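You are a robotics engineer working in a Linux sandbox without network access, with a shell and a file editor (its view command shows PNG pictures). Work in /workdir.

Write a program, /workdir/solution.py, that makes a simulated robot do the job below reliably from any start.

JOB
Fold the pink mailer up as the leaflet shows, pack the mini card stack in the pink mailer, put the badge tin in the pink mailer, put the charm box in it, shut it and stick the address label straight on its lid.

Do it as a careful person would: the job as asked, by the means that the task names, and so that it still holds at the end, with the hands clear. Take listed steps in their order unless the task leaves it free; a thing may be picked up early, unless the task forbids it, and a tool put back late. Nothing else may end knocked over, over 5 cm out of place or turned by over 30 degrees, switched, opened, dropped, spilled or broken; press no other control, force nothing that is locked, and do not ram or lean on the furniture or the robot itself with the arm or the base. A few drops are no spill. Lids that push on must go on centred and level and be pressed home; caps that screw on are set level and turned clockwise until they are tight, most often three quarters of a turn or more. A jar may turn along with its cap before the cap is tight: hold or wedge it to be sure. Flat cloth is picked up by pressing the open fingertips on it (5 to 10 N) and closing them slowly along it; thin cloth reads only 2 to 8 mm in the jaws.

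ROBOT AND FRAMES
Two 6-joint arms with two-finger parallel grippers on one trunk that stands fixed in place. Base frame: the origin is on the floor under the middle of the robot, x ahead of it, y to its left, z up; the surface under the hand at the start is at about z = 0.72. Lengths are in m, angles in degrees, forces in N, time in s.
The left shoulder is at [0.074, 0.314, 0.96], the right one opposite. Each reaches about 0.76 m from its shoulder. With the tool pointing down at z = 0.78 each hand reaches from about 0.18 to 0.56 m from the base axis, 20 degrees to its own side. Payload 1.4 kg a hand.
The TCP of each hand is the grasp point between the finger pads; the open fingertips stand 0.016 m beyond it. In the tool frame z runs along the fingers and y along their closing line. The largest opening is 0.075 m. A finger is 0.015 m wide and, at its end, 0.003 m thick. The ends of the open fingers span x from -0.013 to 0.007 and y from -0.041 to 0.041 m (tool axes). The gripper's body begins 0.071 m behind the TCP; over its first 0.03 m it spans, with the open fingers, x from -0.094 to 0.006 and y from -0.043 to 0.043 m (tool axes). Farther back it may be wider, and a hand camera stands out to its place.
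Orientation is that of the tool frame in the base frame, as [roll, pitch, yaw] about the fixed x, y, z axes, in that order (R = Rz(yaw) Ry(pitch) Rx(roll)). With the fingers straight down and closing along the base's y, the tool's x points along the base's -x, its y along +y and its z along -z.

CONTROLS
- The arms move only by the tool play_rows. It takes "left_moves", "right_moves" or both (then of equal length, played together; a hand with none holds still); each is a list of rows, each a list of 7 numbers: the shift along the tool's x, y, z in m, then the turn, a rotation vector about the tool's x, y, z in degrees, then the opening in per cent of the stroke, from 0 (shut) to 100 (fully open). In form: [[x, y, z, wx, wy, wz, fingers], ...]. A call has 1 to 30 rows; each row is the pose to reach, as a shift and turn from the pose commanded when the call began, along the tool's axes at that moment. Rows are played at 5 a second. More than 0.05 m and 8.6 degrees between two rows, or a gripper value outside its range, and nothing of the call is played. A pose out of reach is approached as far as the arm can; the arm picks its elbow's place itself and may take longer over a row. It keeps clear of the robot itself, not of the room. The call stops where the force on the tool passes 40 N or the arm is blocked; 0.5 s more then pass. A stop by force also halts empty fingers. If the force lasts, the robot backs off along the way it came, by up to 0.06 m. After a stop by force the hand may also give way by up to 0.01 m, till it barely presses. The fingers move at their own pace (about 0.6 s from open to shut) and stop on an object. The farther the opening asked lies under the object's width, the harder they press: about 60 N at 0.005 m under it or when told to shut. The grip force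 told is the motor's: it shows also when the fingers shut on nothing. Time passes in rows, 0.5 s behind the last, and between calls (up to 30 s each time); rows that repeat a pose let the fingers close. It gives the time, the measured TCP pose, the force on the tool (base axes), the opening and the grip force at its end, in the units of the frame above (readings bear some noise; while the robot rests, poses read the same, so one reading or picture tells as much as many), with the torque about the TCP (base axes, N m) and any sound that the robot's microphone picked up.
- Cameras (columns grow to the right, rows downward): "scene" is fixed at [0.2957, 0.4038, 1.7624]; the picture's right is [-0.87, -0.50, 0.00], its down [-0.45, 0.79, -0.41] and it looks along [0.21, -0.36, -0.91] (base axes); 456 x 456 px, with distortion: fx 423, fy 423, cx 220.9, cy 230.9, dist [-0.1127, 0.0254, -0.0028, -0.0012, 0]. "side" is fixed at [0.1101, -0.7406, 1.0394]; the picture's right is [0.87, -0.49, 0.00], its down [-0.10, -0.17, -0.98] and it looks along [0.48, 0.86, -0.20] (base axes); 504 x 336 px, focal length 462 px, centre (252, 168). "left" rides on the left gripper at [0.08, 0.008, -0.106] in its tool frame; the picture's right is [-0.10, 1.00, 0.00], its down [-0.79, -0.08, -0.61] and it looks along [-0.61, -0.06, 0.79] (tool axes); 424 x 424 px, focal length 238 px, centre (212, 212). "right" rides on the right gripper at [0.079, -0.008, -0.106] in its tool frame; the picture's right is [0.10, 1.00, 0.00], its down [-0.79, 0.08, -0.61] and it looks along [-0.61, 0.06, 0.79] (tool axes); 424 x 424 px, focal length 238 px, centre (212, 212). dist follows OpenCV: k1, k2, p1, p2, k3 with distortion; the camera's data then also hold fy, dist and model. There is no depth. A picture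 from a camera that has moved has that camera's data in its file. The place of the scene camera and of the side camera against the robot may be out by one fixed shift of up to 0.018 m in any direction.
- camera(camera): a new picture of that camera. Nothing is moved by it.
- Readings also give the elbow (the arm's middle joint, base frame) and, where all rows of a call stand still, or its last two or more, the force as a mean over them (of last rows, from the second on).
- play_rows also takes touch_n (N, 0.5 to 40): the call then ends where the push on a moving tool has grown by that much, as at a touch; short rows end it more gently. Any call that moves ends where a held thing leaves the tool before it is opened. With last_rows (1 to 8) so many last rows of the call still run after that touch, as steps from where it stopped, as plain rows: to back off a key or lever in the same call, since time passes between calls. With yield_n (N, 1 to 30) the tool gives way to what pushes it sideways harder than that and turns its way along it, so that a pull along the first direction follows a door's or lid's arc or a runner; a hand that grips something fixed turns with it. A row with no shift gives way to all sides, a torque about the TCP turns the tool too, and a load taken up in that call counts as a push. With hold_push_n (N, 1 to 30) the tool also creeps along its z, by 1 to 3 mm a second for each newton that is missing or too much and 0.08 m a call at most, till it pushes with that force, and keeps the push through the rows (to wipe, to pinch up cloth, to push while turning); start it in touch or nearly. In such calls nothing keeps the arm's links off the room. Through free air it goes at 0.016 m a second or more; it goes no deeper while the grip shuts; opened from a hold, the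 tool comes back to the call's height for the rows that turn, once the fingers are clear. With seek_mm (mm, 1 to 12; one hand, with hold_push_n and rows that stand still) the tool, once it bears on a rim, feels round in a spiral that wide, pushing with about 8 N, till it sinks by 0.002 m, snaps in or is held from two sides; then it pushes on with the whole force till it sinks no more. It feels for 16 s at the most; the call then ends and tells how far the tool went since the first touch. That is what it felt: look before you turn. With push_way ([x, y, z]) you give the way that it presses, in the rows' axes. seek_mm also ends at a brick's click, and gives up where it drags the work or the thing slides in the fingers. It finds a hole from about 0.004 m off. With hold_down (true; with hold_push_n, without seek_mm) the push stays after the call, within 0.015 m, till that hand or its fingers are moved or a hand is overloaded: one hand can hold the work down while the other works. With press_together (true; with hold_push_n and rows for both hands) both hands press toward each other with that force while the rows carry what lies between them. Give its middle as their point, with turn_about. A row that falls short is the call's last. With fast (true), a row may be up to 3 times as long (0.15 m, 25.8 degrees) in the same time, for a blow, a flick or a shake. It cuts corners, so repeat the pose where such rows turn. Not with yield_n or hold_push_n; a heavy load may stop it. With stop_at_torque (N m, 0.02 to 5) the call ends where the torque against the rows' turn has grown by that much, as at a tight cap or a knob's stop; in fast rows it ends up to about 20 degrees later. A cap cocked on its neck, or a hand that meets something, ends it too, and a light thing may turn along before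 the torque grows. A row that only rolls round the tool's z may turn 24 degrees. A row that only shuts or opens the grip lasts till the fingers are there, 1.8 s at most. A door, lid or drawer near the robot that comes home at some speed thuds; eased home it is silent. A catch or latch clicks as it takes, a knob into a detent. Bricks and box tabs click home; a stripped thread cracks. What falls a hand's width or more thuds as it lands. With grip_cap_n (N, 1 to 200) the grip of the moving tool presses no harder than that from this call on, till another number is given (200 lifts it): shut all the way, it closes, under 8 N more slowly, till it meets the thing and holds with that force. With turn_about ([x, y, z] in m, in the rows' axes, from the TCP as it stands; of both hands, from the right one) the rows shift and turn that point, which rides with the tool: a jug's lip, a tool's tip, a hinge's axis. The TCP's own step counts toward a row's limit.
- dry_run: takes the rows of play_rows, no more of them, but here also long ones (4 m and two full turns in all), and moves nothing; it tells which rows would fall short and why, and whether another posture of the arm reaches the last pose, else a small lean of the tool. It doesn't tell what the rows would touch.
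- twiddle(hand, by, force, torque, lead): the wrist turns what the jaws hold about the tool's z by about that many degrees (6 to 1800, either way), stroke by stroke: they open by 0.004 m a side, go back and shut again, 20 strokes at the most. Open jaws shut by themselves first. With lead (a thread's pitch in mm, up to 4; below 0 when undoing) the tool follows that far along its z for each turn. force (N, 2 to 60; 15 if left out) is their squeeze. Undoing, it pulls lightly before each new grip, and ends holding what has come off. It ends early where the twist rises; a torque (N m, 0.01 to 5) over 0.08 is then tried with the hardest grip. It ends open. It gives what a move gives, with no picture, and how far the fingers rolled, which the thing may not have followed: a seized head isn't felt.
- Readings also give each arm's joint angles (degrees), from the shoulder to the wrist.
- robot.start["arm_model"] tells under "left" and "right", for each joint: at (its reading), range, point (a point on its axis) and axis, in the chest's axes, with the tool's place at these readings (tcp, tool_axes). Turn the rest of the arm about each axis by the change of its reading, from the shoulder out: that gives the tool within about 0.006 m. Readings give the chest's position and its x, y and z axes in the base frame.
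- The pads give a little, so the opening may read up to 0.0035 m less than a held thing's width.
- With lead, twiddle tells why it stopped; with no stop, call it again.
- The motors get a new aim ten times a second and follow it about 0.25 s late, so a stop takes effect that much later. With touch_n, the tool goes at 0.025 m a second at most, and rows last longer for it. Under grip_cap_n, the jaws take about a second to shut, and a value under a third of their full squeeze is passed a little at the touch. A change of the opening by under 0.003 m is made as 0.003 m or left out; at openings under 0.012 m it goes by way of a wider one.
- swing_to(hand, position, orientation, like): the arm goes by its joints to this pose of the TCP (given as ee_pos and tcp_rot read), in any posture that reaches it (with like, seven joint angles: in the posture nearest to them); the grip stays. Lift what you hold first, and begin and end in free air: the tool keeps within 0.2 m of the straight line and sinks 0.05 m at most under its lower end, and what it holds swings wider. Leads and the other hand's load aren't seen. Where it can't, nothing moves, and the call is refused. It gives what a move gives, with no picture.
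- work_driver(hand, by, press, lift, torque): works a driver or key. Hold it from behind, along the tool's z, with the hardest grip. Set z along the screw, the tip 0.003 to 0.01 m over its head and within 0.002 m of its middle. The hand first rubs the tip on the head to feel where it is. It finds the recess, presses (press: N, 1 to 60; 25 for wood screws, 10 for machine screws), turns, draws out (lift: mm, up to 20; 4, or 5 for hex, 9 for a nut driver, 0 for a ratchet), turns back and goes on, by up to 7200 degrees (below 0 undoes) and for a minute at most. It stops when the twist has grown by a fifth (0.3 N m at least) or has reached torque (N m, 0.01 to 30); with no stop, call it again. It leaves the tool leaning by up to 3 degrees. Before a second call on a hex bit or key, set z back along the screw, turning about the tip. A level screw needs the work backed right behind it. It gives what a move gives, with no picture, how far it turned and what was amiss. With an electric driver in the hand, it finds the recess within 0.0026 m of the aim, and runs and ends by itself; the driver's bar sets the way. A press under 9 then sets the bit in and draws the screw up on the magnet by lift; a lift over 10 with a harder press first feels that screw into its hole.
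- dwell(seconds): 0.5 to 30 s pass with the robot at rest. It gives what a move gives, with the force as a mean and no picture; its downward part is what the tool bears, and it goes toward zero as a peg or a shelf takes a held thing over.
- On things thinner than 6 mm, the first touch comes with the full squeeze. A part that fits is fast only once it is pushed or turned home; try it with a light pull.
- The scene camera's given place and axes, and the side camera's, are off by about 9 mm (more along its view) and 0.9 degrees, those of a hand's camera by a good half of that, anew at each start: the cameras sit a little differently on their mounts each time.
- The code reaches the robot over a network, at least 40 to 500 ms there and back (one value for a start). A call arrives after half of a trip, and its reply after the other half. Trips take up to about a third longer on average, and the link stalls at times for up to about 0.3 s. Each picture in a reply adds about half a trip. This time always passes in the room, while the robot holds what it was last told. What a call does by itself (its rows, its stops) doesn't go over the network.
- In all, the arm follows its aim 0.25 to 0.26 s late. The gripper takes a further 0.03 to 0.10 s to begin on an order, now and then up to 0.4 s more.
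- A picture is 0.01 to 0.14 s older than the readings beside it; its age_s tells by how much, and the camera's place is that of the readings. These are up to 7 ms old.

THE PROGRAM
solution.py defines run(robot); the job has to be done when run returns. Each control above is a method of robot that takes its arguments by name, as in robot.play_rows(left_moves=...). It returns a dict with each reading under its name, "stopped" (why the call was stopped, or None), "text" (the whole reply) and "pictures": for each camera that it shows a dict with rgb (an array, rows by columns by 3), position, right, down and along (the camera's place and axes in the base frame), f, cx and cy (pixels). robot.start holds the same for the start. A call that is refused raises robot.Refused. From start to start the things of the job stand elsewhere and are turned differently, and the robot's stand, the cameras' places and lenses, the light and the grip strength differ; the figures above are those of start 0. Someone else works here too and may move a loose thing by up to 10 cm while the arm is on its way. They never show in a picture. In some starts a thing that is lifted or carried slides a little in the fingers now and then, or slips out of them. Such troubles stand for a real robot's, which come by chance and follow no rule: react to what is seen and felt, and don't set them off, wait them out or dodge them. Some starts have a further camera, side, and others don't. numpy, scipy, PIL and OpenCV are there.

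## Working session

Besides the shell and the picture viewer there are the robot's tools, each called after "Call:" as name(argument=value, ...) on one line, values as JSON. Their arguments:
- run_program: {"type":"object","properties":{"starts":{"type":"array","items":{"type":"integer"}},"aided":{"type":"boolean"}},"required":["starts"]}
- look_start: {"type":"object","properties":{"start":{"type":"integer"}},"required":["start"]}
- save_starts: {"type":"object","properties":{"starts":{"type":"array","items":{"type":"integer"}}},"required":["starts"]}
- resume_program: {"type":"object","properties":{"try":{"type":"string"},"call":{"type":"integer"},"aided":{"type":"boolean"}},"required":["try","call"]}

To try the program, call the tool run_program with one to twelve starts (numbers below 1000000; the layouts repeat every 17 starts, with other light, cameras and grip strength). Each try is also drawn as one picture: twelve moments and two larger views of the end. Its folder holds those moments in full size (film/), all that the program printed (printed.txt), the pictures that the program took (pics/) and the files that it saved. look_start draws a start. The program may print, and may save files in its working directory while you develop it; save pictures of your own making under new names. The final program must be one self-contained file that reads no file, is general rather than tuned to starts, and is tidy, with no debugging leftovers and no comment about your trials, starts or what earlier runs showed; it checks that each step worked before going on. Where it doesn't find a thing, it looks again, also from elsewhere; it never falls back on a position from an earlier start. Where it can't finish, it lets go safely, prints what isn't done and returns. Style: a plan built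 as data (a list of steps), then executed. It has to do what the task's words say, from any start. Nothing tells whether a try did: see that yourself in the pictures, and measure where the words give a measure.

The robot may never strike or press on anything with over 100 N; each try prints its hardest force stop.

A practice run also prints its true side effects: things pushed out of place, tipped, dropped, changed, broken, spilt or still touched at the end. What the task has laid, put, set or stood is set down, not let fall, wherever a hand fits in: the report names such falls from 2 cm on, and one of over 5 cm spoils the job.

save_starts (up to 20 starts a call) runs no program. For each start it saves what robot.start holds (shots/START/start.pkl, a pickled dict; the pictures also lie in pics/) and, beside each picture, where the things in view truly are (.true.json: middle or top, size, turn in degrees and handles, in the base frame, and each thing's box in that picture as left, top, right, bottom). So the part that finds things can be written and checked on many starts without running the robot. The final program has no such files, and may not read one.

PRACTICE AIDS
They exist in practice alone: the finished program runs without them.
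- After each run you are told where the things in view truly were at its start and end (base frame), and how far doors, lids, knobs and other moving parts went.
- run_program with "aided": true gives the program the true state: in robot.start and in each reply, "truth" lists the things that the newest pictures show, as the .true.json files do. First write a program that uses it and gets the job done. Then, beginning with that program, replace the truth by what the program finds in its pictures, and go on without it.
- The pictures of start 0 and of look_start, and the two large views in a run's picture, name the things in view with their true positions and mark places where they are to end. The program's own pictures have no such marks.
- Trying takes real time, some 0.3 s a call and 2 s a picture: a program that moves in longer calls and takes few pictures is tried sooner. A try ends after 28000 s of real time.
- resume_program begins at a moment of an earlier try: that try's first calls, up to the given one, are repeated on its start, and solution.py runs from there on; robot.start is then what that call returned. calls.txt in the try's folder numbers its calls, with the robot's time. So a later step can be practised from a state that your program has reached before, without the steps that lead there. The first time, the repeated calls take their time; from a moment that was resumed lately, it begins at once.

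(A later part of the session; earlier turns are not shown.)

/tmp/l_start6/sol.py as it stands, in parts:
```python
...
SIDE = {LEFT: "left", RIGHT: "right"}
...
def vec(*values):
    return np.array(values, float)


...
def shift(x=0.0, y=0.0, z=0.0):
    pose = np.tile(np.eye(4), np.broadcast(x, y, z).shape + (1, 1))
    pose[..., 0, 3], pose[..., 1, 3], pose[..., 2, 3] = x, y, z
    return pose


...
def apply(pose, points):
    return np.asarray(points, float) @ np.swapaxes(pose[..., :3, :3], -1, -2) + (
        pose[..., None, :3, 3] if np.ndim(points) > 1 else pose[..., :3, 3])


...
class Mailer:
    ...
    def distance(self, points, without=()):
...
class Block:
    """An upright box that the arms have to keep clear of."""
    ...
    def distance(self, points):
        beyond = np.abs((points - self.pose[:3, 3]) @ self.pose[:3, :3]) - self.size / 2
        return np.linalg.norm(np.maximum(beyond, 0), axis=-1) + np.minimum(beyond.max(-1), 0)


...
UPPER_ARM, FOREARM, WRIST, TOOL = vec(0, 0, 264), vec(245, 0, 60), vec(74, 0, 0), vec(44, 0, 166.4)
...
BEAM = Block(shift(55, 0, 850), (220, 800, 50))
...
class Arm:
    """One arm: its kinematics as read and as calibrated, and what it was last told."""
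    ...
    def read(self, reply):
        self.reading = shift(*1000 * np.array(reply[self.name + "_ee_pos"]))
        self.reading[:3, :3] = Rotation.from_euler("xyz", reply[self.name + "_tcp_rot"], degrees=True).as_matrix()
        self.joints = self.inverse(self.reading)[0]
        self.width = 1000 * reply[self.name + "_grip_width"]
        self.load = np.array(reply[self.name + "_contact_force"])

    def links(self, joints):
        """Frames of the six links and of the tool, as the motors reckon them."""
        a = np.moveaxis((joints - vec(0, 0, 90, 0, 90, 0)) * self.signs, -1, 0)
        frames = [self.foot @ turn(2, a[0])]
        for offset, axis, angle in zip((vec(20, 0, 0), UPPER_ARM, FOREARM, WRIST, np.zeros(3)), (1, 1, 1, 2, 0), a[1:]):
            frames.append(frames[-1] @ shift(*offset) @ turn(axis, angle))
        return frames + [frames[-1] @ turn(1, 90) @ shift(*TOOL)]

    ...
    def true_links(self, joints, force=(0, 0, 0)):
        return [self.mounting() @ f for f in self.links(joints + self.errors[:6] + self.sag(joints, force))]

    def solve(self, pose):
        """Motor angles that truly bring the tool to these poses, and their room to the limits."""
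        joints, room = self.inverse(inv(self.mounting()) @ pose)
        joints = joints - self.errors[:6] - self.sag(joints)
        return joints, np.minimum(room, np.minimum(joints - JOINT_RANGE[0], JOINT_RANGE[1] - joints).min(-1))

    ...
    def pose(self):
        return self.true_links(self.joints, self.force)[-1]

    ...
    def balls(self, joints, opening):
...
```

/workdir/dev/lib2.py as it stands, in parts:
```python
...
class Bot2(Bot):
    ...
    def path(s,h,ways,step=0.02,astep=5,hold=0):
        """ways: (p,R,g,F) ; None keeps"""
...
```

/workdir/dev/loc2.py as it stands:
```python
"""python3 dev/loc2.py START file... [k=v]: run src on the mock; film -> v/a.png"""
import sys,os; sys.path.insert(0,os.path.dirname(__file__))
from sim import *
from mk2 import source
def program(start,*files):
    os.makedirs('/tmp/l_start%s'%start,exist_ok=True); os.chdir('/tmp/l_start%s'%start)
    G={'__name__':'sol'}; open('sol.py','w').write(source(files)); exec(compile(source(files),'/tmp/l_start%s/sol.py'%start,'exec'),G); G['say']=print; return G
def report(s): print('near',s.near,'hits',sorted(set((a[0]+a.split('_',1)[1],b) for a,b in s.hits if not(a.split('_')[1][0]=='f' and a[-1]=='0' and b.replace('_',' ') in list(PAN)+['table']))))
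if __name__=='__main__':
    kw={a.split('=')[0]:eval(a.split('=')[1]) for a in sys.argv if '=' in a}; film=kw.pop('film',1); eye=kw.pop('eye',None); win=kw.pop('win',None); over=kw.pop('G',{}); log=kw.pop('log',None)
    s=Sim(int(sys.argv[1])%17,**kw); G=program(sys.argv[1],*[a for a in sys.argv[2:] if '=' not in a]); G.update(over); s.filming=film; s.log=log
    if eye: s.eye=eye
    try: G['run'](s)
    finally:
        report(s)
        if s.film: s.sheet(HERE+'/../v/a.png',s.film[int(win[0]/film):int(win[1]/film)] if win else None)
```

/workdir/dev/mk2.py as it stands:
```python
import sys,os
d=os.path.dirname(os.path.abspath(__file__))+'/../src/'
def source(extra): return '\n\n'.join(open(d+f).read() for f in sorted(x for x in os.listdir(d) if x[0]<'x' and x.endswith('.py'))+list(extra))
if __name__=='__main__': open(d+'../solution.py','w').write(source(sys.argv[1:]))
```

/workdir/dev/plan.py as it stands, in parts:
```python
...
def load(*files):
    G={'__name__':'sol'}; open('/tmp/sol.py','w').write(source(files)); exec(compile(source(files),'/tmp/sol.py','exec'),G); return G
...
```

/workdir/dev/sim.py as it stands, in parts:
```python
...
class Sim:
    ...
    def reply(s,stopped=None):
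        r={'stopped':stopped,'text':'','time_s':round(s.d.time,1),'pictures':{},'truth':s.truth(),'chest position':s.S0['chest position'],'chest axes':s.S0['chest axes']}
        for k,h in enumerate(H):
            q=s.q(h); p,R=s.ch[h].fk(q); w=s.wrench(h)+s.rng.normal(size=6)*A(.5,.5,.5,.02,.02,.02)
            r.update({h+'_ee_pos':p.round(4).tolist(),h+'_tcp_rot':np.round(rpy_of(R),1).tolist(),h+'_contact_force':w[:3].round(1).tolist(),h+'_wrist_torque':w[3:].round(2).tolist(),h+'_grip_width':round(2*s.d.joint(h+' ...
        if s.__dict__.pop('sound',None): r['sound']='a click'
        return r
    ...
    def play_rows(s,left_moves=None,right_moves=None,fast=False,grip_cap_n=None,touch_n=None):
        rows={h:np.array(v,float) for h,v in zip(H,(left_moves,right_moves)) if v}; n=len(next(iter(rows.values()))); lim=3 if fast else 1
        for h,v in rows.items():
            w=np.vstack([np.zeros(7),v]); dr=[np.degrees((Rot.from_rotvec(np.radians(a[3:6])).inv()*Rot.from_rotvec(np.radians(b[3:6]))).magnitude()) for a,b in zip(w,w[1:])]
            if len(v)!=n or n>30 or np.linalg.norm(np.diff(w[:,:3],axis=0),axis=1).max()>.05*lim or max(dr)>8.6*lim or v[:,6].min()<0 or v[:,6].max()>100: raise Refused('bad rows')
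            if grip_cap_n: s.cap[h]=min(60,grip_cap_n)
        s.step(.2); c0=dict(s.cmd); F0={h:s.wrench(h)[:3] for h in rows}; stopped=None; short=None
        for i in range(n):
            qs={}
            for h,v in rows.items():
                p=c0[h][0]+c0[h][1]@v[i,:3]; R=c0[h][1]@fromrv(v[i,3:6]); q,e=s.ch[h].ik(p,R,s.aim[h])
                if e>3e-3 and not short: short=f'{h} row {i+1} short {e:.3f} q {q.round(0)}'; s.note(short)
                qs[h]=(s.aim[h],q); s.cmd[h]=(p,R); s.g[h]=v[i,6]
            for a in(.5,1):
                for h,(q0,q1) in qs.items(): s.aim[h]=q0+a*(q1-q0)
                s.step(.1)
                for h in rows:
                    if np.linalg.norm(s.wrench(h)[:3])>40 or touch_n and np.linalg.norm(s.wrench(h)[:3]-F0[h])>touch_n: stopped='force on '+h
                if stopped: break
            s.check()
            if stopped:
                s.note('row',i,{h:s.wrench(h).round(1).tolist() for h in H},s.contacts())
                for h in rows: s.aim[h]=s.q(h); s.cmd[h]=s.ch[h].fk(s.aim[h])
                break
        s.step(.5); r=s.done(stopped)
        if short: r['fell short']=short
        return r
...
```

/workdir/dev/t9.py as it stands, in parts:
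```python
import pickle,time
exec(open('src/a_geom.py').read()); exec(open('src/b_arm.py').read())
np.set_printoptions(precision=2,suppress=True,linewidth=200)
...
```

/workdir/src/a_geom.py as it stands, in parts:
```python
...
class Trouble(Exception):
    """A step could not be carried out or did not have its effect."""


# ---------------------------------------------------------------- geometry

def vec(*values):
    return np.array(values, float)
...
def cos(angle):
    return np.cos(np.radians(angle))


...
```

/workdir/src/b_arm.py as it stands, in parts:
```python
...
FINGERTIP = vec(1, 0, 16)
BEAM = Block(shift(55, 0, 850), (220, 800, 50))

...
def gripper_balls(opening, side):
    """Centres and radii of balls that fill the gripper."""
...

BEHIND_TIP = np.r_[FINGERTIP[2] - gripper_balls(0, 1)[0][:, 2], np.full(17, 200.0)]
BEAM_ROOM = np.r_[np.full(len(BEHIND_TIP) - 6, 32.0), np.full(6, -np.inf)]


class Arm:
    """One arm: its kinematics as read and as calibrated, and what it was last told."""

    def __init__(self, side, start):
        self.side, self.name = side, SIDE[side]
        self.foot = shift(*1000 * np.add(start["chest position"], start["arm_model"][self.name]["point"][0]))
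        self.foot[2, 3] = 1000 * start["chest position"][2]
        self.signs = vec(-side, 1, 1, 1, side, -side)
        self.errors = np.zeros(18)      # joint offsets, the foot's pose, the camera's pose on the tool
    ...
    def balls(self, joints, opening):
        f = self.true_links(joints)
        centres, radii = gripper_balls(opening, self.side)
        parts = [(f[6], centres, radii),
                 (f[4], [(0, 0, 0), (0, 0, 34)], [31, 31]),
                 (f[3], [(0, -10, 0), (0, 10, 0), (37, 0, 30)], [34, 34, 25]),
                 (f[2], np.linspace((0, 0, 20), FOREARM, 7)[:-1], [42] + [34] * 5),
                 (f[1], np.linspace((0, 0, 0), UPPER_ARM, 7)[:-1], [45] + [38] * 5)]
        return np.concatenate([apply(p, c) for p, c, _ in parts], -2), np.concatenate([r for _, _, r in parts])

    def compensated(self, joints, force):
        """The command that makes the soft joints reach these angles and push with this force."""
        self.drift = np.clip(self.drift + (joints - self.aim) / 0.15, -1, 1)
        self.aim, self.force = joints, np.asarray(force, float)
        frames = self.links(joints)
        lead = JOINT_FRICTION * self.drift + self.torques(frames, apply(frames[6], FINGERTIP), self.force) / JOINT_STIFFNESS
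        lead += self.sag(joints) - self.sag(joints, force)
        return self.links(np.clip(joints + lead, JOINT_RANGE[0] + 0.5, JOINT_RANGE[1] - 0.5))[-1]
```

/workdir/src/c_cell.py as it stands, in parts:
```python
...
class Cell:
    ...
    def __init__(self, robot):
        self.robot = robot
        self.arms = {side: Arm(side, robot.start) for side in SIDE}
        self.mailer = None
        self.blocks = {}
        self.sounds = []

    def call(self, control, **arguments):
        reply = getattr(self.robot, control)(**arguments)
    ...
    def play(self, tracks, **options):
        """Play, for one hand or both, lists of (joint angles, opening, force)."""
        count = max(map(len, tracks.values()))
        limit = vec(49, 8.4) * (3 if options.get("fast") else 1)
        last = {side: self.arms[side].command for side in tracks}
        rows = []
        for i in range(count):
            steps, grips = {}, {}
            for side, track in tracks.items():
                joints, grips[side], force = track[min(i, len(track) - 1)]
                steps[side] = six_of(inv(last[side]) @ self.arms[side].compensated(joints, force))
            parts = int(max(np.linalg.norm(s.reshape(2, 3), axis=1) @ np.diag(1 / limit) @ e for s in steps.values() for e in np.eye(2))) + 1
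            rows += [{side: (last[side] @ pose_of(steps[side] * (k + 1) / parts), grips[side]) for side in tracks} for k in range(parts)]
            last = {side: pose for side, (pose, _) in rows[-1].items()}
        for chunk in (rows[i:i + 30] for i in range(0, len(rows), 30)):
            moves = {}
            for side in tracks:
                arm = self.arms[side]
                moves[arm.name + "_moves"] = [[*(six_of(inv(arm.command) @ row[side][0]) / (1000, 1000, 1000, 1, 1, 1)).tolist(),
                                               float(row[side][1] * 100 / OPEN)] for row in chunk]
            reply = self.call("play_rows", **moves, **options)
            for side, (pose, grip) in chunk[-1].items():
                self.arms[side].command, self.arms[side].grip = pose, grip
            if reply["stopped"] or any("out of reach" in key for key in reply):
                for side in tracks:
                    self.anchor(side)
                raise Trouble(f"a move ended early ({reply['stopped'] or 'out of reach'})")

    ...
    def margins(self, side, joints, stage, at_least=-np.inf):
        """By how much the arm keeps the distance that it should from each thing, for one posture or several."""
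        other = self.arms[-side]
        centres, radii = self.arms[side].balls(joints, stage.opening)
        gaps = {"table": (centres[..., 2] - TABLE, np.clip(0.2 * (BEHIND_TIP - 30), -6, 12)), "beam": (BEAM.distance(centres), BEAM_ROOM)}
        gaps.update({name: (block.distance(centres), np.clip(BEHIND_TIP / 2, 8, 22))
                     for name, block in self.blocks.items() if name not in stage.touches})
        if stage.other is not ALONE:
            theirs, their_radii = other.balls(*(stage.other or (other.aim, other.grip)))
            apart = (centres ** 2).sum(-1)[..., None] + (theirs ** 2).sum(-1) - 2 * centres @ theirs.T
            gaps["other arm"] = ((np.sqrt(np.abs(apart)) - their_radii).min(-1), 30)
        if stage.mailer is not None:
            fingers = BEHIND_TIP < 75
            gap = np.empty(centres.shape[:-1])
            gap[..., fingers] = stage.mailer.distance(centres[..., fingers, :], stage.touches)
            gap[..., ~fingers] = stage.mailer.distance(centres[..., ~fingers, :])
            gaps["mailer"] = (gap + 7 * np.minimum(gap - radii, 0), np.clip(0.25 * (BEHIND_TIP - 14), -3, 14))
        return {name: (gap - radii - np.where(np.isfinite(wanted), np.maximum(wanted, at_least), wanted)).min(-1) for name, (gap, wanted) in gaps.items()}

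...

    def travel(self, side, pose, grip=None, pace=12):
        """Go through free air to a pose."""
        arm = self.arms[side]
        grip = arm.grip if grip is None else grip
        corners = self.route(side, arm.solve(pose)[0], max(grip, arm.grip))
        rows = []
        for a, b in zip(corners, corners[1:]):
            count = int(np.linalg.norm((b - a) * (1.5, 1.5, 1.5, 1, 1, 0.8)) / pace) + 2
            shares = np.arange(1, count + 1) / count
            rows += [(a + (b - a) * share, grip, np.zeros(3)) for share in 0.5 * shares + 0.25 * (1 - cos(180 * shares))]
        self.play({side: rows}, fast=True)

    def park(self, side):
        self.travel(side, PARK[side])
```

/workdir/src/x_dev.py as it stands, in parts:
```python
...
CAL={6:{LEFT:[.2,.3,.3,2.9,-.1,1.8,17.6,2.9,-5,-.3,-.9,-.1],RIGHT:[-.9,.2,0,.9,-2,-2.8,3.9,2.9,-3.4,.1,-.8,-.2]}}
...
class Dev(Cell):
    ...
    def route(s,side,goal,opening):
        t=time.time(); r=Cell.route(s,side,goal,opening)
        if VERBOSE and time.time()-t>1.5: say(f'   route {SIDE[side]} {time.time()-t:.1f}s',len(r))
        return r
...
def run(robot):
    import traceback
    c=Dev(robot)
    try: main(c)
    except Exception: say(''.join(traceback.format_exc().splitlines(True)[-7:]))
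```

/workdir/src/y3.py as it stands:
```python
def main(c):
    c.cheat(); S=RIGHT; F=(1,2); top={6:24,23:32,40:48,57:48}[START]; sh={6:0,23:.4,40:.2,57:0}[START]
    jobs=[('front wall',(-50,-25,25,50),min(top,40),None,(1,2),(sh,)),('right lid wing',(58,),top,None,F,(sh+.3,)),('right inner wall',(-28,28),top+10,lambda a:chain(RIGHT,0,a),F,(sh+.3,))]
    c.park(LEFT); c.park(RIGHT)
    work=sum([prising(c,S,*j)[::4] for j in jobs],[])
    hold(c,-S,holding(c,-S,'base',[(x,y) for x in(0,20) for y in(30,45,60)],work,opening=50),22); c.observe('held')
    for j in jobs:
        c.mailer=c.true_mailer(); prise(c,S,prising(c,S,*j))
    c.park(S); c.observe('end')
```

```bash
cd /workdir && cat dev/plan.py | head -20 | cut -c1-220; cat > dev/d1.py <<'E'
import sys; sys.path.insert(0,'/workdir/dev')
import re,pickle,collections,numpy as np
from mk2 import source
G={'__name__':'x'}; import os; os.makedirs('/tmp/l_start6',exist_ok=True); os.chdir('/tmp/l_start6'); exec(source(['x_dev.py']),G); globals().update(G)
S0=pickle.load(open('/workdir/shots/6/start.pkl','rb')); arms={s:Arm(s,S0) for s in SIDE}
D=sum([pickle.load(open(f'/workdir/runs/030_start{s}/dry.pkl','rb')) for s in (6,23)],[])
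def first(d):
    m=d['text'] and re.search(r'\(row (\d+): ([^;]*);',d['text']); return (int(m[1]),m[2]) if m else (31,'none')
if __name__=='x':
    print(collections.Counter((first(d)[1],first(d)[0]>8) for d in D))
    for cal in (0,1):
        for s in SIDE: arms[s].errors[:12]=np.array(CAL[6][s])*cal
        o=collections.defaultdict(list)
        for d in D:
            k,why=first(d)
            if k<10 or k>30: continue
            A,B=arms[d['S']],arms[-d['S']]; q=(d['path'][k-1]+d['path'][k-2])/2
            ce,r=A.balls(q,0); t,tr=B.balls(d['other'],0)
            g=np.linalg.norm(ce[:,None]-t,axis=-1)-r[:,None]-tr; i,j=np.unravel_index(g.argmin(),g.shape)
            part=lambda i:'finger' if i<36 else 'rail' if i<48 else 'body' if i<50 else 'cam' if i<54 else 'w4' if i<56 else 'w3' if i<59 else 'fore' if i<65 else 'upper'
            if 'other arm' in why: o[tuple(sorted((part(i),part(j))))].append(round(g.min()))
            else: b=(BEAM.distance(ce)-r)[:-6]; o[(why,part(b.argmin()))].append(round(b.min()))
        print('cal',cal)
        for k,v in sorted(o.items()): print('  ',k,len(v),np.percentile(v,[0,10,50,90,100]).round())
E
python3 dev/d1.py; tail -3 runs/030_start6/out.txt | cut -c1-250
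```

```text
"""planner-only harness: G, cell = setup(layout)"""
import sys,os,pickle,time; sys.path.insert(0,os.path.dirname(__file__))
import numpy as np
from mk2 import source
def load(*files):
    G={'__name__':'sol'}; open('/tmp/sol.py','w').write(source(files)); exec(compile(source(files),'/tmp/sol.py','exec'),G); return G
class R:
    def __init__(s,l): s.start=pickle.load(open(f'/workdir/shots/{l}/start.pkl','rb'))
def fmap(G,f,xs=(330,360,390,420,450),ys=(50,0,-50,-100,-150,-200),azs=(-25,-10,5,20,35),angles={}):
    c=G['Cell'](R(6)); print('      '+' | '.join(f'az {a:<{3*len(ys)-4}}' for a in azs)); print('      '+' | '.join(' '.join('%2d'%(abs(y)//10) for y in ys) for a in azs))
    for x in xs:
        o=[]
        for az in azs:
            row=[]
            for y in ys:
                c.mailer=G['Mailer'](G['flat_pose'](x,y,az),angles)
                try: row.append('%2d'%min(99,f(c)))
                except G['Trouble']: row.append(' .')
            o.append(' '.join(row))
        print(f'x {x} '+' | '.join(o))
Counter({('the arm would meet the other arm', True): 255, ('none', True): 158, ("the arm would meet the robot's body", True): 86, ('the arm would meet the other arm', False): 3, ("the arm would meet the robot's body", False): 2})
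cal 0
   ('body', 'body') 3 [-10.  -8.   2.  27.  33.]
   ('body', 'cam') 1 [9. 9. 9. 9. 9.]
   ('body', 'finger') 13 [-17. -16.   1.  22.  22.]
   ('body', 'fore') 1 [16. 16. 16. 16. 16.]
   ('body', 'rail') 10 [-18. -17.  -2.  23.  26.]
   ('body', 'upper') 1 [3. 3. 3. 3. 3.]
   ('body', 'w3') 11 [-5. -3. 21. 38. 39.]
   ('body', 'w4') 3 [-11.  -9.  -1.   4.   5.]
   ('cam', 'finger') 12 [-21. -21.  -3.   8.  19.]
   ('cam', 'fore') 1 [4. 4. 4. 4. 4.]
   ('cam', 'rail') 5 [-21. -19.  11.  16.  18.]
   ('cam', 'w4') 2 [-31. -27. -11.   5.   9.]
   ('finger', 'finger') 2 [1. 2. 5. 8. 9.]
   ('finger', 'fore') 5 [11. 11. 13. 29. 38.]
   ('finger', 'rail') 22 [-15. -14.  -9.  20.  60.]
   ('finger', 'upper') 1 [24. 24. 24. 24. 24.]
   ('finger', 'w3') 32 [ 3.  9. 21. 35. 41.]
   ('finger', 'w4') 4 [-16. -13.  12.  41.  45.]
   ('fore', 'fore') 7 [ 6.  8. 22. 37. 39.]
   ('fore', 'rail') 10 [-3.  1.  8. 17. 31.]
   ('fore', 'upper') 5 [-5. -2.  3. 23. 30.]
   ('fore', 'w3') 6 [14. 14. 25. 35. 37.]
   ('fore', 'w4') 7 [-6. -5.  1.  5.  6.]
   ('rail', 'rail') 24 [-25. -20.  -8.  22.  26.]
   ('rail', 'upper') 1 [-5. -5. -5. -5. -5.]
   ('rail', 'w3') 34 [-5.  2. 25. 35. 52.]
   ('rail', 'w4') 5 [-17. -17. -11.  -5.  -4.]
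   ("the arm would meet the robot's body", 'body') 6 [-15. -15.  -7.  -4.  -2.]
   ("the arm would meet the robot's body", 'finger') 39 [-18. -15.  -6.   2.  17.]
   ("the arm would meet the robot's body", 'fore') 2 [-3. -3. -2. -1. -1.]
   ("the arm would meet the robot's body", 'rail') 15 [-23. -15.  -7.   6.   6.]
   ("the arm would meet the robot's body", 'w3') 4 [-21. -17.  -4.   4.   6.]
   ("the arm would meet the robot's body", 'w4') 20 [-31. -23.  -6.   6.  18.]
   ('upper', 'w4') 1 [9. 9. 9. 9. 9.]
   ('w3', 'w3') 10 [23. 29. 38. 46. 49.]
   ('w3', 'w4') 15 [ 5.  6. 22. 29. 31.]
   ('w4', 'w4') 1 [-6. -6. -6. -6. -6.]
cal 1
   ('body', 'body') 3 [-19. -18. -16.   7.  13.]
   ('body', 'cam') 2 [-12.  -9.   4.  17.  20.]
   ('body', 'finger') 13 [-18. -14.   6.  27.  28.]
   ('body', 'fore') 3 [16. 18. 28. 38. 41.]
   ('body', 'rail') 13 [-20. -13.   4.  28.  37.]
   ('body', 'upper') 1 [15. 15. 15. 15. 15.]
   ('body', 'w3') 13 [ 3.  8. 24. 35. 58.]
   ('body', 'w4') 3 [-14. -13. -11.   7.  12.]
   ('cam', 'finger') 10 [-18.  -5.   7.  20.  27.]
   ('cam', 'fore') 1 [-2. -2. -2. -2. -2.]
   ('cam', 'rail') 2 [-20. -16.  -0.  15.  19.]
   ('cam', 'w3') 1 [32. 32. 32. 32. 32.]
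   ('cam', 'w4') 3 [-24. -17.  11.  13.  13.]
   ('finger', 'finger') 4 [-9. -8. -2.  4.  5.]
   ('finger', 'fore') 3 [21. 22. 24. 39. 43.]
   ('finger', 'rail') 25 [-16. -15.  -5.  21.  64.]
   ('finger', 'upper') 1 [29. 29. 29. 29. 29.]
   ('finger', 'w3') 33 [10. 15. 24. 39. 43.]
   ('finger', 'w4') 4 [-14. -12.  10.  29.  29.]
   ('fore', 'fore') 6 [13. 13. 24. 46. 48.]
   ('fore', 'rail') 7 [-11.   1.  12.  25.  34.]
   ('fore', 'upper') 4 [-1. -1.  2. 14. 18.]
   ('fore', 'w3') 8 [ 6. 13. 28. 40. 41.]
   ('fore', 'w4') 7 [-9. -7. -4.  1.  3.]
   ('rail', 'rail') 21 [-23. -21. -13.  25.  44.]
   ('rail', 'upper') 1 [2. 2. 2. 2. 2.]
   ('rail', 'w3') 32 [ 1. 11. 28. 41. 44.]
   ('rail', 'w4') 6 [-15. -12.  -5.   2.   4.]
   ("the arm would meet the robot's body", 'body') 8 [-13. -13.  -4.   3.   7.]
   ("the arm would meet the robot's body", 'finger') 39 [-17.  -9.   1.  11.  19.]
   ("the arm would meet the robot's body", 'fore') 2 [3. 4. 6. 8. 8.]
   ("the arm would meet the robot's body", 'rail') 12 [-13. -12.  -2.  11.  14.]
   ("the arm would meet the robot's body", 'w3') 4 [-13.  -9.   6.  14.  15.]
   ("the arm would meet the robot's body", 'w4') 21 [-29. -19.   4.  17.  24.]
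   ('upper', 'w4') 1 [17. 17. 17. 17. 17.]
   ('w3', 'w3') 9 [29. 36. 45. 54. 56.]
   ('w3', 'w4') 14 [ 3.  9. 26. 30. 40.]
   ('w4', 'w4') 1 [5. 5. 5. 5. 5.]
row 20, 21, 22, 23, 24, 25, 26, 27, 28, 29, 30 (row 20: the arm would meet the other arm; short by 0.004 m and 1.0 degrees; no clear posture reaches the last pose from here)
row 17, 18, 19, 20, 21, 22, 23, 24, 25, 26, 27, 28, 29, 30 (row 17: the arm would meet the other arm; short by 0.004 m and 1.0 degrees; no clear posture reaches the last pose from here; it does with the tool turned by [-26.0, -16.0, 1.0] degrees abou
row 19, 20, 21, 22, 23, 24, 25, 26, 27, 28, 29, 30 (row 19: the arm would meet the other arm; short by 0.006 m and 1.0 degrees; no clear posture reaches the last pose from here; it does with the tool turned by [-23.0, -17.0, -9.0] degrees about the b
```

```bash
cd /workdir && cat > dev/d2.py <<'E'
exec(open('/workdir/dev/d1.py').read().split("if __name__=='x'")[0])
from scipy.optimize import least_squares
cal=int(sys.argv[1])
for s in SIDE: arms[s].errors[:12]=np.array(CAL[6][s])*cal
L=[1]*3+[2]*6+[3]*4+[4]*2+[6]*12
X0=np.array([(0,0,z,40) for z in(130,200,264)]+[(*p,40) for p in np.linspace((0,0,30),FOREARM,7)[:-1]]+[(0,-25,0,40),(0,25,0,40),(37,0,30,35),(60,0,0,35),(0,0,0,33),(0,0,34,31)]
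 +[(0,0,5,12),(-8,0,-20,20),(-30,0,-45,20),(-70,0,-52,18),(-10,-25,-69,20),(-10,25,-69,20),(-75,-25,-69,20),(-75,25,-69,20),(-44,0,-110,35),(-44,0,-140,35),(30,0,-118,12),(80,0,-111,20)],float)
def F(arm,q):
    f=arm.true_links(q) if cal else arm.links(q); return np.stack([f[i] for i in L],-3)
E=[]
for n,d in enumerate(D):
    k,why=first(d); A,B=arms[d['S']],arms[-d['S']]; fb=F(B,d['other'])
    if 10<=k<=30: E.append((n,F(A,(d['path'][k-1]+d['path'][k-2])/2),fb,1 if 'other' in why else 2))
    if k>=12: E.append((n,F(A,d['path'][k-3 if k<=30 else 29]),fb,0))
N=np.array([e[0] for e in E]); FA=np.array([e[1] for e in E]); FB=np.array([e[2] for e in E]); K=np.array([e[3] for e in E])
def gaps(x,sel,soft):
    X=x[:-3].reshape(-1,4); r=X[:,3]; P=lambda f:np.einsum('nkij,kj->nki',f[sel][...,:3,:3],X[:,:3])+f[sel][...,:3,3]
    a,b=P(FA),P(FB); g=(np.sqrt(np.maximum((a*a).sum(-1)[:,:,None]+(b*b).sum(-1)[:,None]-2*a@b.transpose(0,2,1),0))-r[:,None]-r).reshape(len(a),-1)
    h=(Block(shift(x[-3]-200,0,x[-2]),(400,800,x[-1])).distance(a)-r)[:,3:]
    sm=lambda g:g.min(1)-soft*np.log(np.exp(-(g-g.min(1,keepdims=True))/soft).sum(1))
    return sm(g),sm(h)
x0=np.r_[X0.ravel(),165,850,50]
def res(x,sel,soft):
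    g,h=gaps(x,sel,soft); k=K[sel]
    return np.r_[np.where(k==1,g,np.minimum(g,0))/3,np.where(k==2,h,np.minimum(h,0))/3,(x-x0)/18]
def fit(sel):
    x=x0
    for soft in (3,1,.3): x=least_squares(res,x,args=(sel,soft),loss='soft_l1',max_nfev=12).x
    return x
tr=N%4!=0; x=fit(tr)
for name,sel in(('train',tr),('test',~tr)):
    g,h=gaps(x,sel,.01); print(name,np.percentile(g[K[sel]==1],[0,5,25,50,75,95,100]).round(1),np.percentile(h[K[sel]==2],[0,5,50,95,100]).round(1))
x=fit(N>=0); g,h=gaps(x,N>=0,.01); print('all',np.percentile(g[K==1],[0,5,25,50,75,95,100]).round(1),np.percentile(h[K==2],[0,5,50,95,100]).round(1))
print([(l,*map(int,v.round())) for l,v in zip(L,x[:-3].reshape(-1,4))],x[-3:])
E
export OMP_NUM_THREADS=1; (time python3 dev/d2.py 0) 2>&1 | grep -v '^$\|user\|sys' > /tmp/a0 & python3 dev/d2.py 1 > /tmp/a1; wait; cat /tmp/a0 /tmp/a1
```

```text
train [-14.8  -6.1  -1.5   0.4   2.6   7.2  20. ] [-0.1 -0.1 -0.1 -0.1 -0.1]
test [-21.7  -8.   -1.1   1.8   6.1  12.   14.4] [-21.4 -15.7  -2.9  12.8  33.8]
all [-14.1  -6.2  -1.6   0.3   2.4   8.3  18.7] [-8.2 -5.7  0.   8.7 26.3]
[(1, 0, 0, 130, 40), (1, 0, 0, 200, 40), (1, -1, 5, 257, 60), (2, 0, 0, 30, 40), (2, 40, 2, 37, 38), (2, 56, -35, 60, 40), (2, 124, 5, 52, 29), (2, 159, 1, 61, 37), (2, 207, -7, 63, 41), (3, 4, -9, 5, 45), (3, -2, 18, -1, 35), (3, 51, 1, 62, 33), (3, 52, -4, 1, 41), (4, 13, 9, 13, 25), (4, 7, 1, 69, 31), (6, 2, -2, 12, 6), (6, -9, 9, -12, 4), (6, -29, -19, -38, 6), (6, -83, -8, -40, 6), (6, 3, -37, -65, 7), (6, 2, 35, -63, 8), (6, -82, -42, -70, 5), (6, -81, 45, -68, 6), (6, -44, 26, -119, 11), (6, -29, -19, -154, 18), (6, 41, 6, -115, 6), (6, 88, 1, -118, 12)] [162.5 823.4  68.2]
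real	1m8.992s
train [-15.8  -8.4  -1.7   0.5   3.   11.   23.7] [0.1 0.1 0.1 0.1 0.1]
test [-15.7 -12.9  -3.4   2.6   5.4  11.1  21.2] [-27.7 -21.5  -4.5  16.9  28.7]
all [-17.6  -7.   -2.    0.4   4.1  12.6  25. ] [-10.2  -8.2   0.4  15.2  21. ]
[(1, 0, 0, 130, 40), (1, 0, 0, 200, 40), (1, 5, -12, 282, 52), (2, 0, 0, 30, 40), (2, 38, 16, 34, 47), (2, 59, -24, 52, 49), (2, 122, -1, 49, 27), (2, 165, 15, 60, 32), (2, 195, -13, 56, 38), (3, -6, -19, 2, 40), (3, 10, 16, -2, 39), (3, 30, 6, 50, 26), (3, 63, 4, 8, 37), (4, -10, 0, 2, 40), (4, -1, 0, 64, 40), (6, -9, -3, 11, 10), (6, 4, 5, -20, 6), (6, -43, 13, -52, 2), (6, -91, 12, -45, 4), (6, -15, -41, -65, 7), (6, -9, 22, -64, 7), (6, -85, -45, -72, 7), (6, -78, 40, -63, 7), (6, -43, 19, -113, 16), (6, -38, 2, -153, 35), (6, 45, 2, -118, 6), (6, 91, 3, -115, 11)] [167.5 822.1  65.9]
```

```bash
cd /workdir && python3 - <<'E'
p='src/b_arm.py'; s=open(p).read()
a=s.index("        parts = [(f[6], centres, radii),"); b=s.index("    def compensated")
s=s[:a]+"""        parts = [apply(f[6], centres)] + [apply(f[link], balls[:, :3]) for link, balls in ARM_BALLS.items()]
        return np.concatenate(parts, -2), np.r_[radii, ARM_RADII]

"""+s[b:]
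a=s.index("BEHIND_TIP = "); b=s.index("class Arm")
s=s[:a]+"""ARM_BALLS = {4: vec((0, 0, 0, 33), (0, 0, 34, 33), (4, 0, 68, 32)),
             3: vec((2, -12, 2, 43), (0, 14, 0, 38), (48, 0, 58, 35), (48, 0, 0, 38)),
             2: vec((40, 0, 40, 44), (78, 0, 55, 38), (120, 0, 57, 34), (160, 0, 60, 36), (205, 0, 62, 40)),
             1: vec((0, 0, 260, 52), (0, 0, 205, 38), (0, 0, 160, 38), (0, 0, 115, 38))}
ARM_RADII = np.concatenate([balls[:, 3] for balls in ARM_BALLS.values()])
BEHIND_TIP = np.r_[FINGERTIP[2] - gripper_balls(0, 1)[0][:, 2], np.full(len(ARM_RADII), 200.0)]


"""+s[b:]
s=s.replace("BEAM = Block(shift(55, 0, 850), (220, 800, 50))","BEAM = Block(shift(55, 0, 825), (215, 800, 68))")
open(p,'w').write(s)
p='src/c_cell.py'; s=open(p).read()
s=s.replace("np.where(np.isfinite(wanted), np.maximum(wanted, at_least), wanted)","np.maximum(wanted, at_least)").replace("BEAM_ROOM","25")
open(p,'w').write(s)
p='dev/d1.py'; s=open(p).read()
s=s.replace("'w4' if i<56 else 'w3' if i<59 else 'fore' if i<65","'w4' if i<57 else 'w3' if i<61 else 'fore' if i<66").replace("if 'other arm' in why: o[tuple(sorted((part(i),part(j))))].append(round(g.min()))","if 'other arm' in why: o[tuple(sorted((part(i) if i>53 else 'hand',part(j) if j>53 else 'hand')))].append(round(g.min()))").replace("[:-6]","")
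open(p,'w').write(s)
E
python3 dev/d1.py
```

```text
Counter({('the arm would meet the other arm', True): 255, ('none', True): 158, ("the arm would meet the robot's body", True): 86, ('the arm would meet the other arm', False): 3, ("the arm would meet the robot's body", False): 2})
cal 0
   ('fore', 'fore') 7 [-7. -5. -2. 11. 13.]
   ('fore', 'hand') 14 [-8. -7.  2.  9. 15.]
   ('fore', 'upper') 8 [ 0.  1.  4. 20. 31.]
   ('fore', 'w3') 18 [-5. -2.  2. 24. 28.]
   ('fore', 'w4') 4 [-10.  -9.  -8.   1.   4.]
   ('hand', 'hand') 57 [-25. -20. -13.   0.   8.]
   ('hand', 'upper') 3 [ 1.  1.  3.  9. 10.]
   ('hand', 'w3') 86 [-14.  -6.   2.   8.  12.]
   ('hand', 'w4') 15 [-31. -17.  -6.   9.  11.]
   ("the arm would meet the robot's body", 'body') 5 [-11.  -9.  -5.  -1.  -1.]
   ("the arm would meet the robot's body", 'finger') 46 [-7. -5. -2.  4. 23.]
   ("the arm would meet the robot's body", 'rail') 9 [-10.  -9.  -4.  -1.   1.]
   ("the arm would meet the robot's body", 'w3') 3 [-5. -4. -2. -0.  0.]
   ("the arm would meet the robot's body", 'w4') 23 [-15. -13.  -4.   3.   7.]
   ('upper', 'w3') 4 [ 3.  4.  9. 15. 16.]
   ('upper', 'w4') 1 [-1. -1. -1. -1. -1.]
   ('w3', 'w3') 12 [-8. -4.  4.  6. 12.]
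   ('w3', 'w4') 24 [-17. -10.  -2.   3.   9.]
   ('w4', 'w4') 2 [-6. -5. -1.  3.  4.]
cal 1
   ('fore', 'fore') 6 [-3. -2.  5. 16. 18.]
   ('fore', 'hand') 11 [-15.  -5.   2.   8.   8.]
   ('fore', 'upper') 7 [-1. -0.  6. 10. 12.]
   ('fore', 'w3') 17 [-2.  3.  9. 29. 33.]
   ('fore', 'w4') 7 [-21. -19.   3.  11.  15.]
   ('hand', 'hand') 62 [-23. -19. -10.   5.  19.]
   ('hand', 'upper') 2 [ 2.  3.  8. 14. 15.]
   ('hand', 'w3') 89 [-19.  -2.   7.  16.  22.]
   ('hand', 'w4') 15 [-24. -15.  -7.  14.  29.]
   ("the arm would meet the robot's body", 'body') 6 [-5. -4.  0.  7. 13.]
   ("the arm would meet the robot's body", 'finger') 45 [-8. -2.  4. 11. 19.]
   ("the arm would meet the robot's body", 'rail') 9 [-9. -5.  4. 12. 15.]
   ("the arm would meet the robot's body", 'w3') 3 [ 4.  4.  5.  9. 10.]
   ("the arm would meet the robot's body", 'w4') 23 [-15. -11.   4.  11.  20.]
   ('upper', 'upper') 1 [19. 19. 19. 19. 19.]
   ('upper', 'w3') 3 [ 0.  2. 10. 15. 16.]
   ('upper', 'w4') 1 [8. 8. 8. 8. 8.]
   ('w3', 'w3') 11 [-5.  2.  7. 13. 13.]
   ('w3', 'w4') 22 [-15. -10.  -4.  10.  14.]
   ('w4', 'w4') 1 [5. 5. 5. 5. 5.]
```

```bash
cd /workdir && python3 - <<'E'
p='src/c_cell.py'; s=open(p).read()
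s=s.replace("- their_radii).min(-1), 30)","- their_radii).min(-1), 26 + self.caution)").replace("(BEAM.distance(centres), 25)","(BEAM.distance(centres), 22 + self.caution)")
s=s.replace("        self.sounds = []\n","        self.sounds = []\n        self.caution = 0.0      # added to the distance that the arms keep from the robot itself\n")
a=s.index("    def travel"); b=s.index("    def park")
s=s[:a]+'''    def travel(self, side, pose, grip=None, pace=12, tries=3):
        """Go through free air to a pose."""
        arm = self.arms[side]
        grip = arm.grip if grip is None else grip
        corners = self.route(side, arm.solve(pose)[0], max(grip, arm.grip))
        rows = []
        for a, b in zip(corners, corners[1:]):
            count = int(np.linalg.norm((b - a) * (1.5, 1.5, 1.5, 1, 1, 0.8)) / pace) + 2
            shares = np.arange(1, count + 1) / count
            rows += [(a + (b - a) * share, grip, np.zeros(3)) for share in 0.5 * shares + 0.25 * (1 - cos(180 * shares))]
        try:
            self.play({side: rows}, fast=True)
        except OutOfReach:
            if tries == 1:
                raise
            self.travel(side, pose, grip, pace, tries - 1)

'''+s[b:]
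s=s.replace('''                raise Trouble(f"a move ended early ({reply['stopped'] or 'out of reach'})")''','''                if reply["stopped"]:
                    raise Trouble(f"a move ended early ({reply['stopped']})")
                self.caution = min(self.caution + 10, 30)
                raise OutOfReach("a move fell short")''')
open(p,'w').write(s)
p='src/a_geom.py'; s=open(p).read()
s=s.replace('''its effect."""
''','''its effect."""


class OutOfReach(Trouble):
    """The robot ended a move to keep clear of itself or of a joint's end."""
''',1)
open(p,'w').write(s)
p='dev/sim.py'; s=open(p).read()
s=s.replace("r['fell short']=short","r['hand out of reach']=short")
open(p,'w').write(s)
p='dev/loc2.py'; s=open(p).read()
open(p,'w').write(s)
E
dev/m.sh 6 x_dev.py y3.py film=2 | tail -30 | grep -v '^#' && python3 dev/mk2.py x_dev.py y3.py
```

```text
   choose right 0.1s room 18 {} 90/90/0 90/95/0
   choose right 0.1s room 6 {} 0/0/10 1/-35/12
   choose right 0.1s room 43 {} 0/-0/0 0/-90/10
   choose left 0.4s room 35 {} 75/-105/20
   choose right 0.1s room 18 {} 90/90/0 90/95/0
   choose right 0.1s room 6 {} 0/0/10 1/-35/12
   choose right 0.1s room 43 {} 0/0/0 0/-90/10
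near {'d': 0.022, 'who': ('right_rail', 'beam'), 'call': 10} hits []
```

Call:
run_program(starts=[6,23,40], aided=true)

```text
start 6: the program ran to its end; ended at 26 s after 11 calls; force stops 0; side effects: swap box is still touched; swap box front is still touched; picture: runs/031_start6/film.png
truly, at the start (base frame, m): pink mailer middle [0.379, 0.035, 0.721], turned -98.0 degrees; mini card stack middle [0.535, 0.41, 0.734], turned 20.0 degrees; pink mailer inside top [0.383, 0.034, 0.723], turned -98.0 degrees; badge tin middle [0.579, 0.329, 0.734], turned 6.0 degrees; charm box middle [0.576, 0.234, 0.734], turned 11.0 degrees; address label middle [0.458, -0.385, 0.795], turned -66.0 degrees; pink mailer right front ear middle [0.284, -0.061, 0.721], turned to -0.0 degrees (shut 90.0, open 0.0); pink mailer front wall middle [0.297, 0.046, 0.721], turned to 0.0 degrees (shut 90.0, open 0.0); pink mailer right outer wall middle [0.363, -0.084, 0.721], turned to -0.0 degrees (shut 90.0, open 0.0); pink mailer right wall top middle [0.358, -0.118, 0.721], turned to -0.0 degrees (shut 90.0, open 0.0); pink mailer right inner wall middle [0.354, -0.152, 0.721], turned to -0.0 degrees (shut 90.0, open 0.0); pink mailer right back ear middle [0.445, -0.082, 0.721], turned to 0.0 degrees (shut 90.0, open 0.0); pink mailer back wall middle [0.461, 0.024, 0.721], turned to -0.0 degrees (shut 90.0, open 0.0); pink mailer left front ear middle [0.312, 0.152, 0.721], turned to -0.0 degrees (shut 90.0, open 0.0); pink mailer left outer wall middle [0.395, 0.154, 0.721], turned to -0.0 degrees (shut 90.0, open 0.0); pink mailer right lid wing middle [0.528, -0.086, 0.721], turned to 0.0 degrees (shut 90.0, open 0.0)
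truly, at the end (base frame, m): pink mailer middle [0.379, 0.035, 0.721], turned -98.0 degrees; mini card stack middle [0.535, 0.41, 0.734], turned 20.0 degrees; pink mailer inside top [0.383, 0.034, 0.723], turned -98.0 degrees; badge tin middle [0.579, 0.329, 0.734], turned 6.0 degrees; charm box middle [0.576, 0.234, 0.734], turned 11.0 degrees; address label middle [0.458, -0.385, 0.795], turned -66.0 degrees; pink mailer left outer wall middle [0.395, 0.154, 0.721], turned to 0.0 degrees (shut 90.0, open 0.0); pink mailer front wall middle [0.297, 0.045, 0.722], turned to -0.0 degrees (shut 90.0, open 0.0); pink mailer left front ear middle [0.312, 0.152, 0.722], turned to 0.0 degrees (shut 90.0, open 0.0); pink mailer left wall top middle [0.399, 0.188, 0.722], turned to -0.0 degrees (shut 90.0, open 0.0); pink mailer left back ear middle [0.474, 0.131, 0.721], turned to 0.1 degrees (shut 90.0, open 0.0); pink mailer back wall middle [0.462, 0.024, 0.721], turned to 0.0 degrees (shut 90.0, open 0.0); pink mailer left inner wall middle [0.404, 0.222, 0.722], turned to -0.0 degrees (shut 90.0, open 0.0); pink mailer right front ear middle [0.284, -0.061, 0.722], turned to -0.0 degrees (shut 90.0, open 0.0); pink mailer left lid wing middle [0.555, 0.112, 0.722], turned to 0.0 degrees (shut 90.0, open 0.0); pink mailer lid middle [0.542, 0.013, 0.722], turned to -0.0 degrees (shut 90.0, open 0.0)
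truly, parts that move: pink mailer right front ear turns from 90 (shut) to 0 (open) degrees: -0 at the start, -0 to -0 on the way, -0 at the end; pink mailer front wall turns from 90 (shut) to 0 (open) degrees: 0 at the start, 0 to 0 on the way, -0 at the end; pink mailer right outer wall turns from 90 (shut) to 0 (open) degrees: -0 at the start, -0 to -0 on the way, -0 at the end; pink mailer right wall top turns from 90 (shut) to 0 (open) degrees: -0 at the start, -0 to -0 on the way, -0 at the end; pink mailer right inner wall turns from 90 (shut) to 0 (open) degrees: -0 at the start, -0 to -0 on the way, -0 at the end; pink mailer right back ear turns from 90 (shut) to 0 (open) degrees: 0 at the start, 0 to 0 on the way, 0 at the end; pink mailer back wall turns from 90 (shut) to 0 (open) degrees: -0 at the start, -0 to -0 on the way, 0 at the end; pink mailer left front ear turns from 90 (shut) to 0 (open) degrees: -0 at the start, -0 to -0 on the way, 0 at the end

start 23: the program ran to its end; ended at 17 s after 8 calls; force stops 0; side effects: swap box is still touched; picture: runs/031_start23/film.png
truly, at the start (base frame, m): pink mailer middle [0.379, 0.035, 0.721], turned -98.0 degrees; mini card stack middle [0.535, 0.41, 0.734], turned 20.0 degrees; pink mailer inside top [0.383, 0.034, 0.723], turned -98.0 degrees; badge tin middle [0.579, 0.329, 0.734], turned 6.0 degrees; charm box middle [0.576, 0.234, 0.734], turned 11.0 degrees; address label middle [0.458, -0.385, 0.795], turned -66.0 degrees; pink mailer right front ear middle [0.284, -0.061, 0.721], turned to -0.0 degrees (shut 90.0, open 0.0); pink mailer front wall middle [0.297, 0.046, 0.721], turned to 0.0 degrees (shut 90.0, open 0.0); pink mailer right outer wall middle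 [0.363, -0.084, 0.721], turned to -0.0 degrees (shut 90.0, open 0.0); pink mailer right wall top middle [0.358, -0.118, 0.721], turned to -0.0 degrees (shut 90.0, open 0.0); pink mailer right inner wall middle [0.354, -0.152, 0.721], turned to -0.0 degrees (shut 90.0, open 0.0); pink mailer right back ear middle [0.445, -0.082, 0.721], turned to 0.0 degrees (shut 90.0, open 0.0); pink mailer back wall middle [0.461, 0.024, 0.721], turned to -0.0 degrees (shut 90.0, open 0.0); pink mailer left front ear middle [0.312, 0.152, 0.721], turned to -0.0 degrees (shut 90.0, open 0.0); pink mailer left outer wall middle [0.395, 0.154, 0.721], turned to -0.0 degrees (shut 90.0, open 0.0); pink mailer right lid wing middle [0.528, -0.086, 0.721], turned to 0.0 degrees (shut 90.0, open 0.0)
truly, at the end (base frame, m): pink mailer middle [0.379, 0.035, 0.721], turned -98.0 degrees; mini card stack middle [0.535, 0.41, 0.734], turned 20.0 degrees; pink mailer inside top [0.383, 0.034, 0.723], turned -98.0 degrees; badge tin middle [0.579, 0.329, 0.734], turned 6.0 degrees; charm box middle [0.576, 0.234, 0.734], turned 11.0 degrees; address label middle [0.458, -0.385, 0.795], turned -66.0 degrees; pink mailer left outer wall middle [0.395, 0.154, 0.721], turned to 0.0 degrees (shut 90.0, open 0.0); pink mailer left back ear middle [0.474, 0.131, 0.721], turned to 0.0 degrees (shut 90.0, open 0.0); pink mailer left wall top middle [0.399, 0.188, 0.722], turned to -0.0 degrees (shut 90.0, open 0.0); pink mailer left front ear middle [0.312, 0.152, 0.722], turned to 0.0 degrees (shut 90.0, open 0.0); pink mailer back wall middle [0.461, 0.024, 0.721], turned to 0.0 degrees (shut 90.0, open 0.0); pink mailer left inner wall middle [0.404, 0.222, 0.722], turned to -0.0 degrees (shut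 90.0, open 0.0); pink mailer front wall middle [0.297, 0.046, 0.722], turned to -0.0 degrees (shut 90.0, open 0.0); pink mailer left lid wing middle [0.555, 0.112, 0.722], turned to 0.0 degrees (shut 90.0, open 0.0); pink mailer lid middle [0.542, 0.013, 0.722], turned to -0.0 degrees (shut 90.0, open 0.0); pink mailer right outer wall middle [0.363, -0.084, 0.722], turned to -0.0 degrees (shut 90.0, open 0.0)
truly, parts that move: pink mailer right front ear turns from 90 (shut) to 0 (open) degrees: -0 at the start, -0 to -0 on the way, -0 at the end; pink mailer front wall turns from 90 (shut) to 0 (open) degrees: 0 at the start, 0 to 0 on the way, -0 at the end; pink mailer right outer wall turns from 90 (shut) to 0 (open) degrees: -0 at the start, -0 to -0 on the way, -0 at the end; pink mailer right wall top turns from 90 (shut) to 0 (open) degrees: -0 at the start, -0 to -0 on the way, -0 at the end; pink mailer right inner wall turns from 90 (shut) to 0 (open) degrees: -0 at the start, -0 to -0 on the way, -0 at the end; pink mailer right back ear turns from 90 (shut) to 0 (open) degrees: 0 at the start, 0 to 0 on the way, 0 at the end; pink mailer back wall turns from 90 (shut) to 0 (open) degrees: -0 at the start, -0 to -0 on the way, 0 at the end; pink mailer left front ear turns from 90 (shut) to 0 (open) degrees: -0 at the start, -0 to -0 on the way, 0 at the end

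start 40: the program ran to its end; ended at 19 s after 8 calls; force stops 0; side effects: swap box is still touched; picture: runs/031_start40/film.png
truly, at the start (base frame, m): pink mailer middle [0.379, 0.035, 0.721], turned -98.0 degrees; mini card stack middle [0.535, 0.41, 0.734], turned 20.0 degrees; pink mailer inside top [0.383, 0.035, 0.723], turned -98.0 degrees; badge tin middle [0.579, 0.329, 0.734], turned 6.0 degrees; charm box middle [0.576, 0.234, 0.734], turned 11.0 degrees; address label middle [0.458, -0.384, 0.795], turned -66.0 degrees; pink mailer right front ear middle [0.284, -0.061, 0.721], turned to -0.0 degrees (shut 90.0, open 0.0); pink mailer front wall middle [0.297, 0.046, 0.721], turned to 0.0 degrees (shut 90.0, open 0.0); pink mailer right outer wall middle [0.363, -0.084, 0.721], turned to -0.0 degrees (shut 90.0, open 0.0); pink mailer right wall top middle [0.358, -0.118, 0.721], turned to -0.0 degrees (shut 90.0, open 0.0); pink mailer right inner wall middle [0.354, -0.152, 0.721], turned to -0.0 degrees (shut 90.0, open 0.0); pink mailer right back ear middle [0.445, -0.082, 0.721], turned to 0.0 degrees (shut 90.0, open 0.0); pink mailer back wall middle [0.461, 0.024, 0.721], turned to -0.0 degrees (shut 90.0, open 0.0); pink mailer left front ear middle [0.312, 0.153, 0.721], turned to -0.0 degrees (shut 90.0, open 0.0); pink mailer left outer wall middle [0.395, 0.154, 0.721], turned to -0.0 degrees (shut 90.0, open 0.0); pink mailer right lid wing middle [0.528, -0.086, 0.721], turned to 0.0 degrees (shut 90.0, open 0.0)
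truly, at the end (base frame, m): pink mailer middle [0.379, 0.035, 0.721], turned -98.0 degrees; mini card stack middle [0.535, 0.41, 0.734], turned 20.0 degrees; pink mailer inside top [0.383, 0.035, 0.723], turned -98.0 degrees; badge tin middle [0.579, 0.329, 0.734], turned 6.0 degrees; charm box middle [0.576, 0.234, 0.734], turned 11.0 degrees; address label middle [0.458, -0.384, 0.795], turned -66.0 degrees; pink mailer left outer wall middle [0.395, 0.154, 0.721], turned to 0.0 degrees (shut 90.0, open 0.0); pink mailer left back ear middle [0.474, 0.131, 0.721], turned to 0.0 degrees (shut 90.0, open 0.0); pink mailer left wall top middle [0.399, 0.189, 0.722], turned to -0.0 degrees (shut 90.0, open 0.0); pink mailer left front ear middle [0.312, 0.152, 0.722], turned to 0.0 degrees (shut 90.0, open 0.0); pink mailer back wall middle [0.461, 0.024, 0.721], turned to 0.0 degrees (shut 90.0, open 0.0); pink mailer front wall middle [0.297, 0.046, 0.722], turned to -0.0 degrees (shut 90.0, open 0.0); pink mailer left inner wall middle [0.404, 0.222, 0.722], turned to -0.0 degrees (shut 90.0, open 0.0); pink mailer left lid wing middle [0.555, 0.113, 0.722], turned to 0.0 degrees (shut 90.0, open 0.0); pink mailer lid middle [0.542, 0.013, 0.722], turned to -0.0 degrees (shut 90.0, open 0.0); pink mailer right outer wall middle [0.363, -0.084, 0.722], turned to -0.0 degrees (shut 90.0, open 0.0)
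truly, parts that move: pink mailer right front ear turns from 90 (shut) to 0 (open) degrees: -0 at the start, -0 to -0 on the way, -0 at the end; pink mailer front wall turns from 90 (shut) to 0 (open) degrees: 0 at the start, 0 to 0 on the way, -0 at the end; pink mailer right outer wall turns from 90 (shut) to 0 (open) degrees: -0 at the start, -0 to -0 on the way, -0 at the end; pink mailer right wall top turns from 90 (shut) to 0 (open) degrees: -0 at the start, -0 to -0 on the way, -0 at the end; pink mailer right inner wall turns from 90 (shut) to 0 (open) degrees: -0 at the start, -0 to -0 on the way, -0 at the end; pink mailer right back ear turns from 90 (shut) to 0 (open) degrees: 0 at the start, 0 to 0 on the way, 0 at the end; pink mailer back wall turns from 90 (shut) to 0 (open) degrees: -0 at the start, -0 to -0 on the way, 0 at the end; pink mailer left front ear turns from 90 (shut) to 0 (open) degrees: -0 at the start, -0 to -0 on the way, 0 at the end
```

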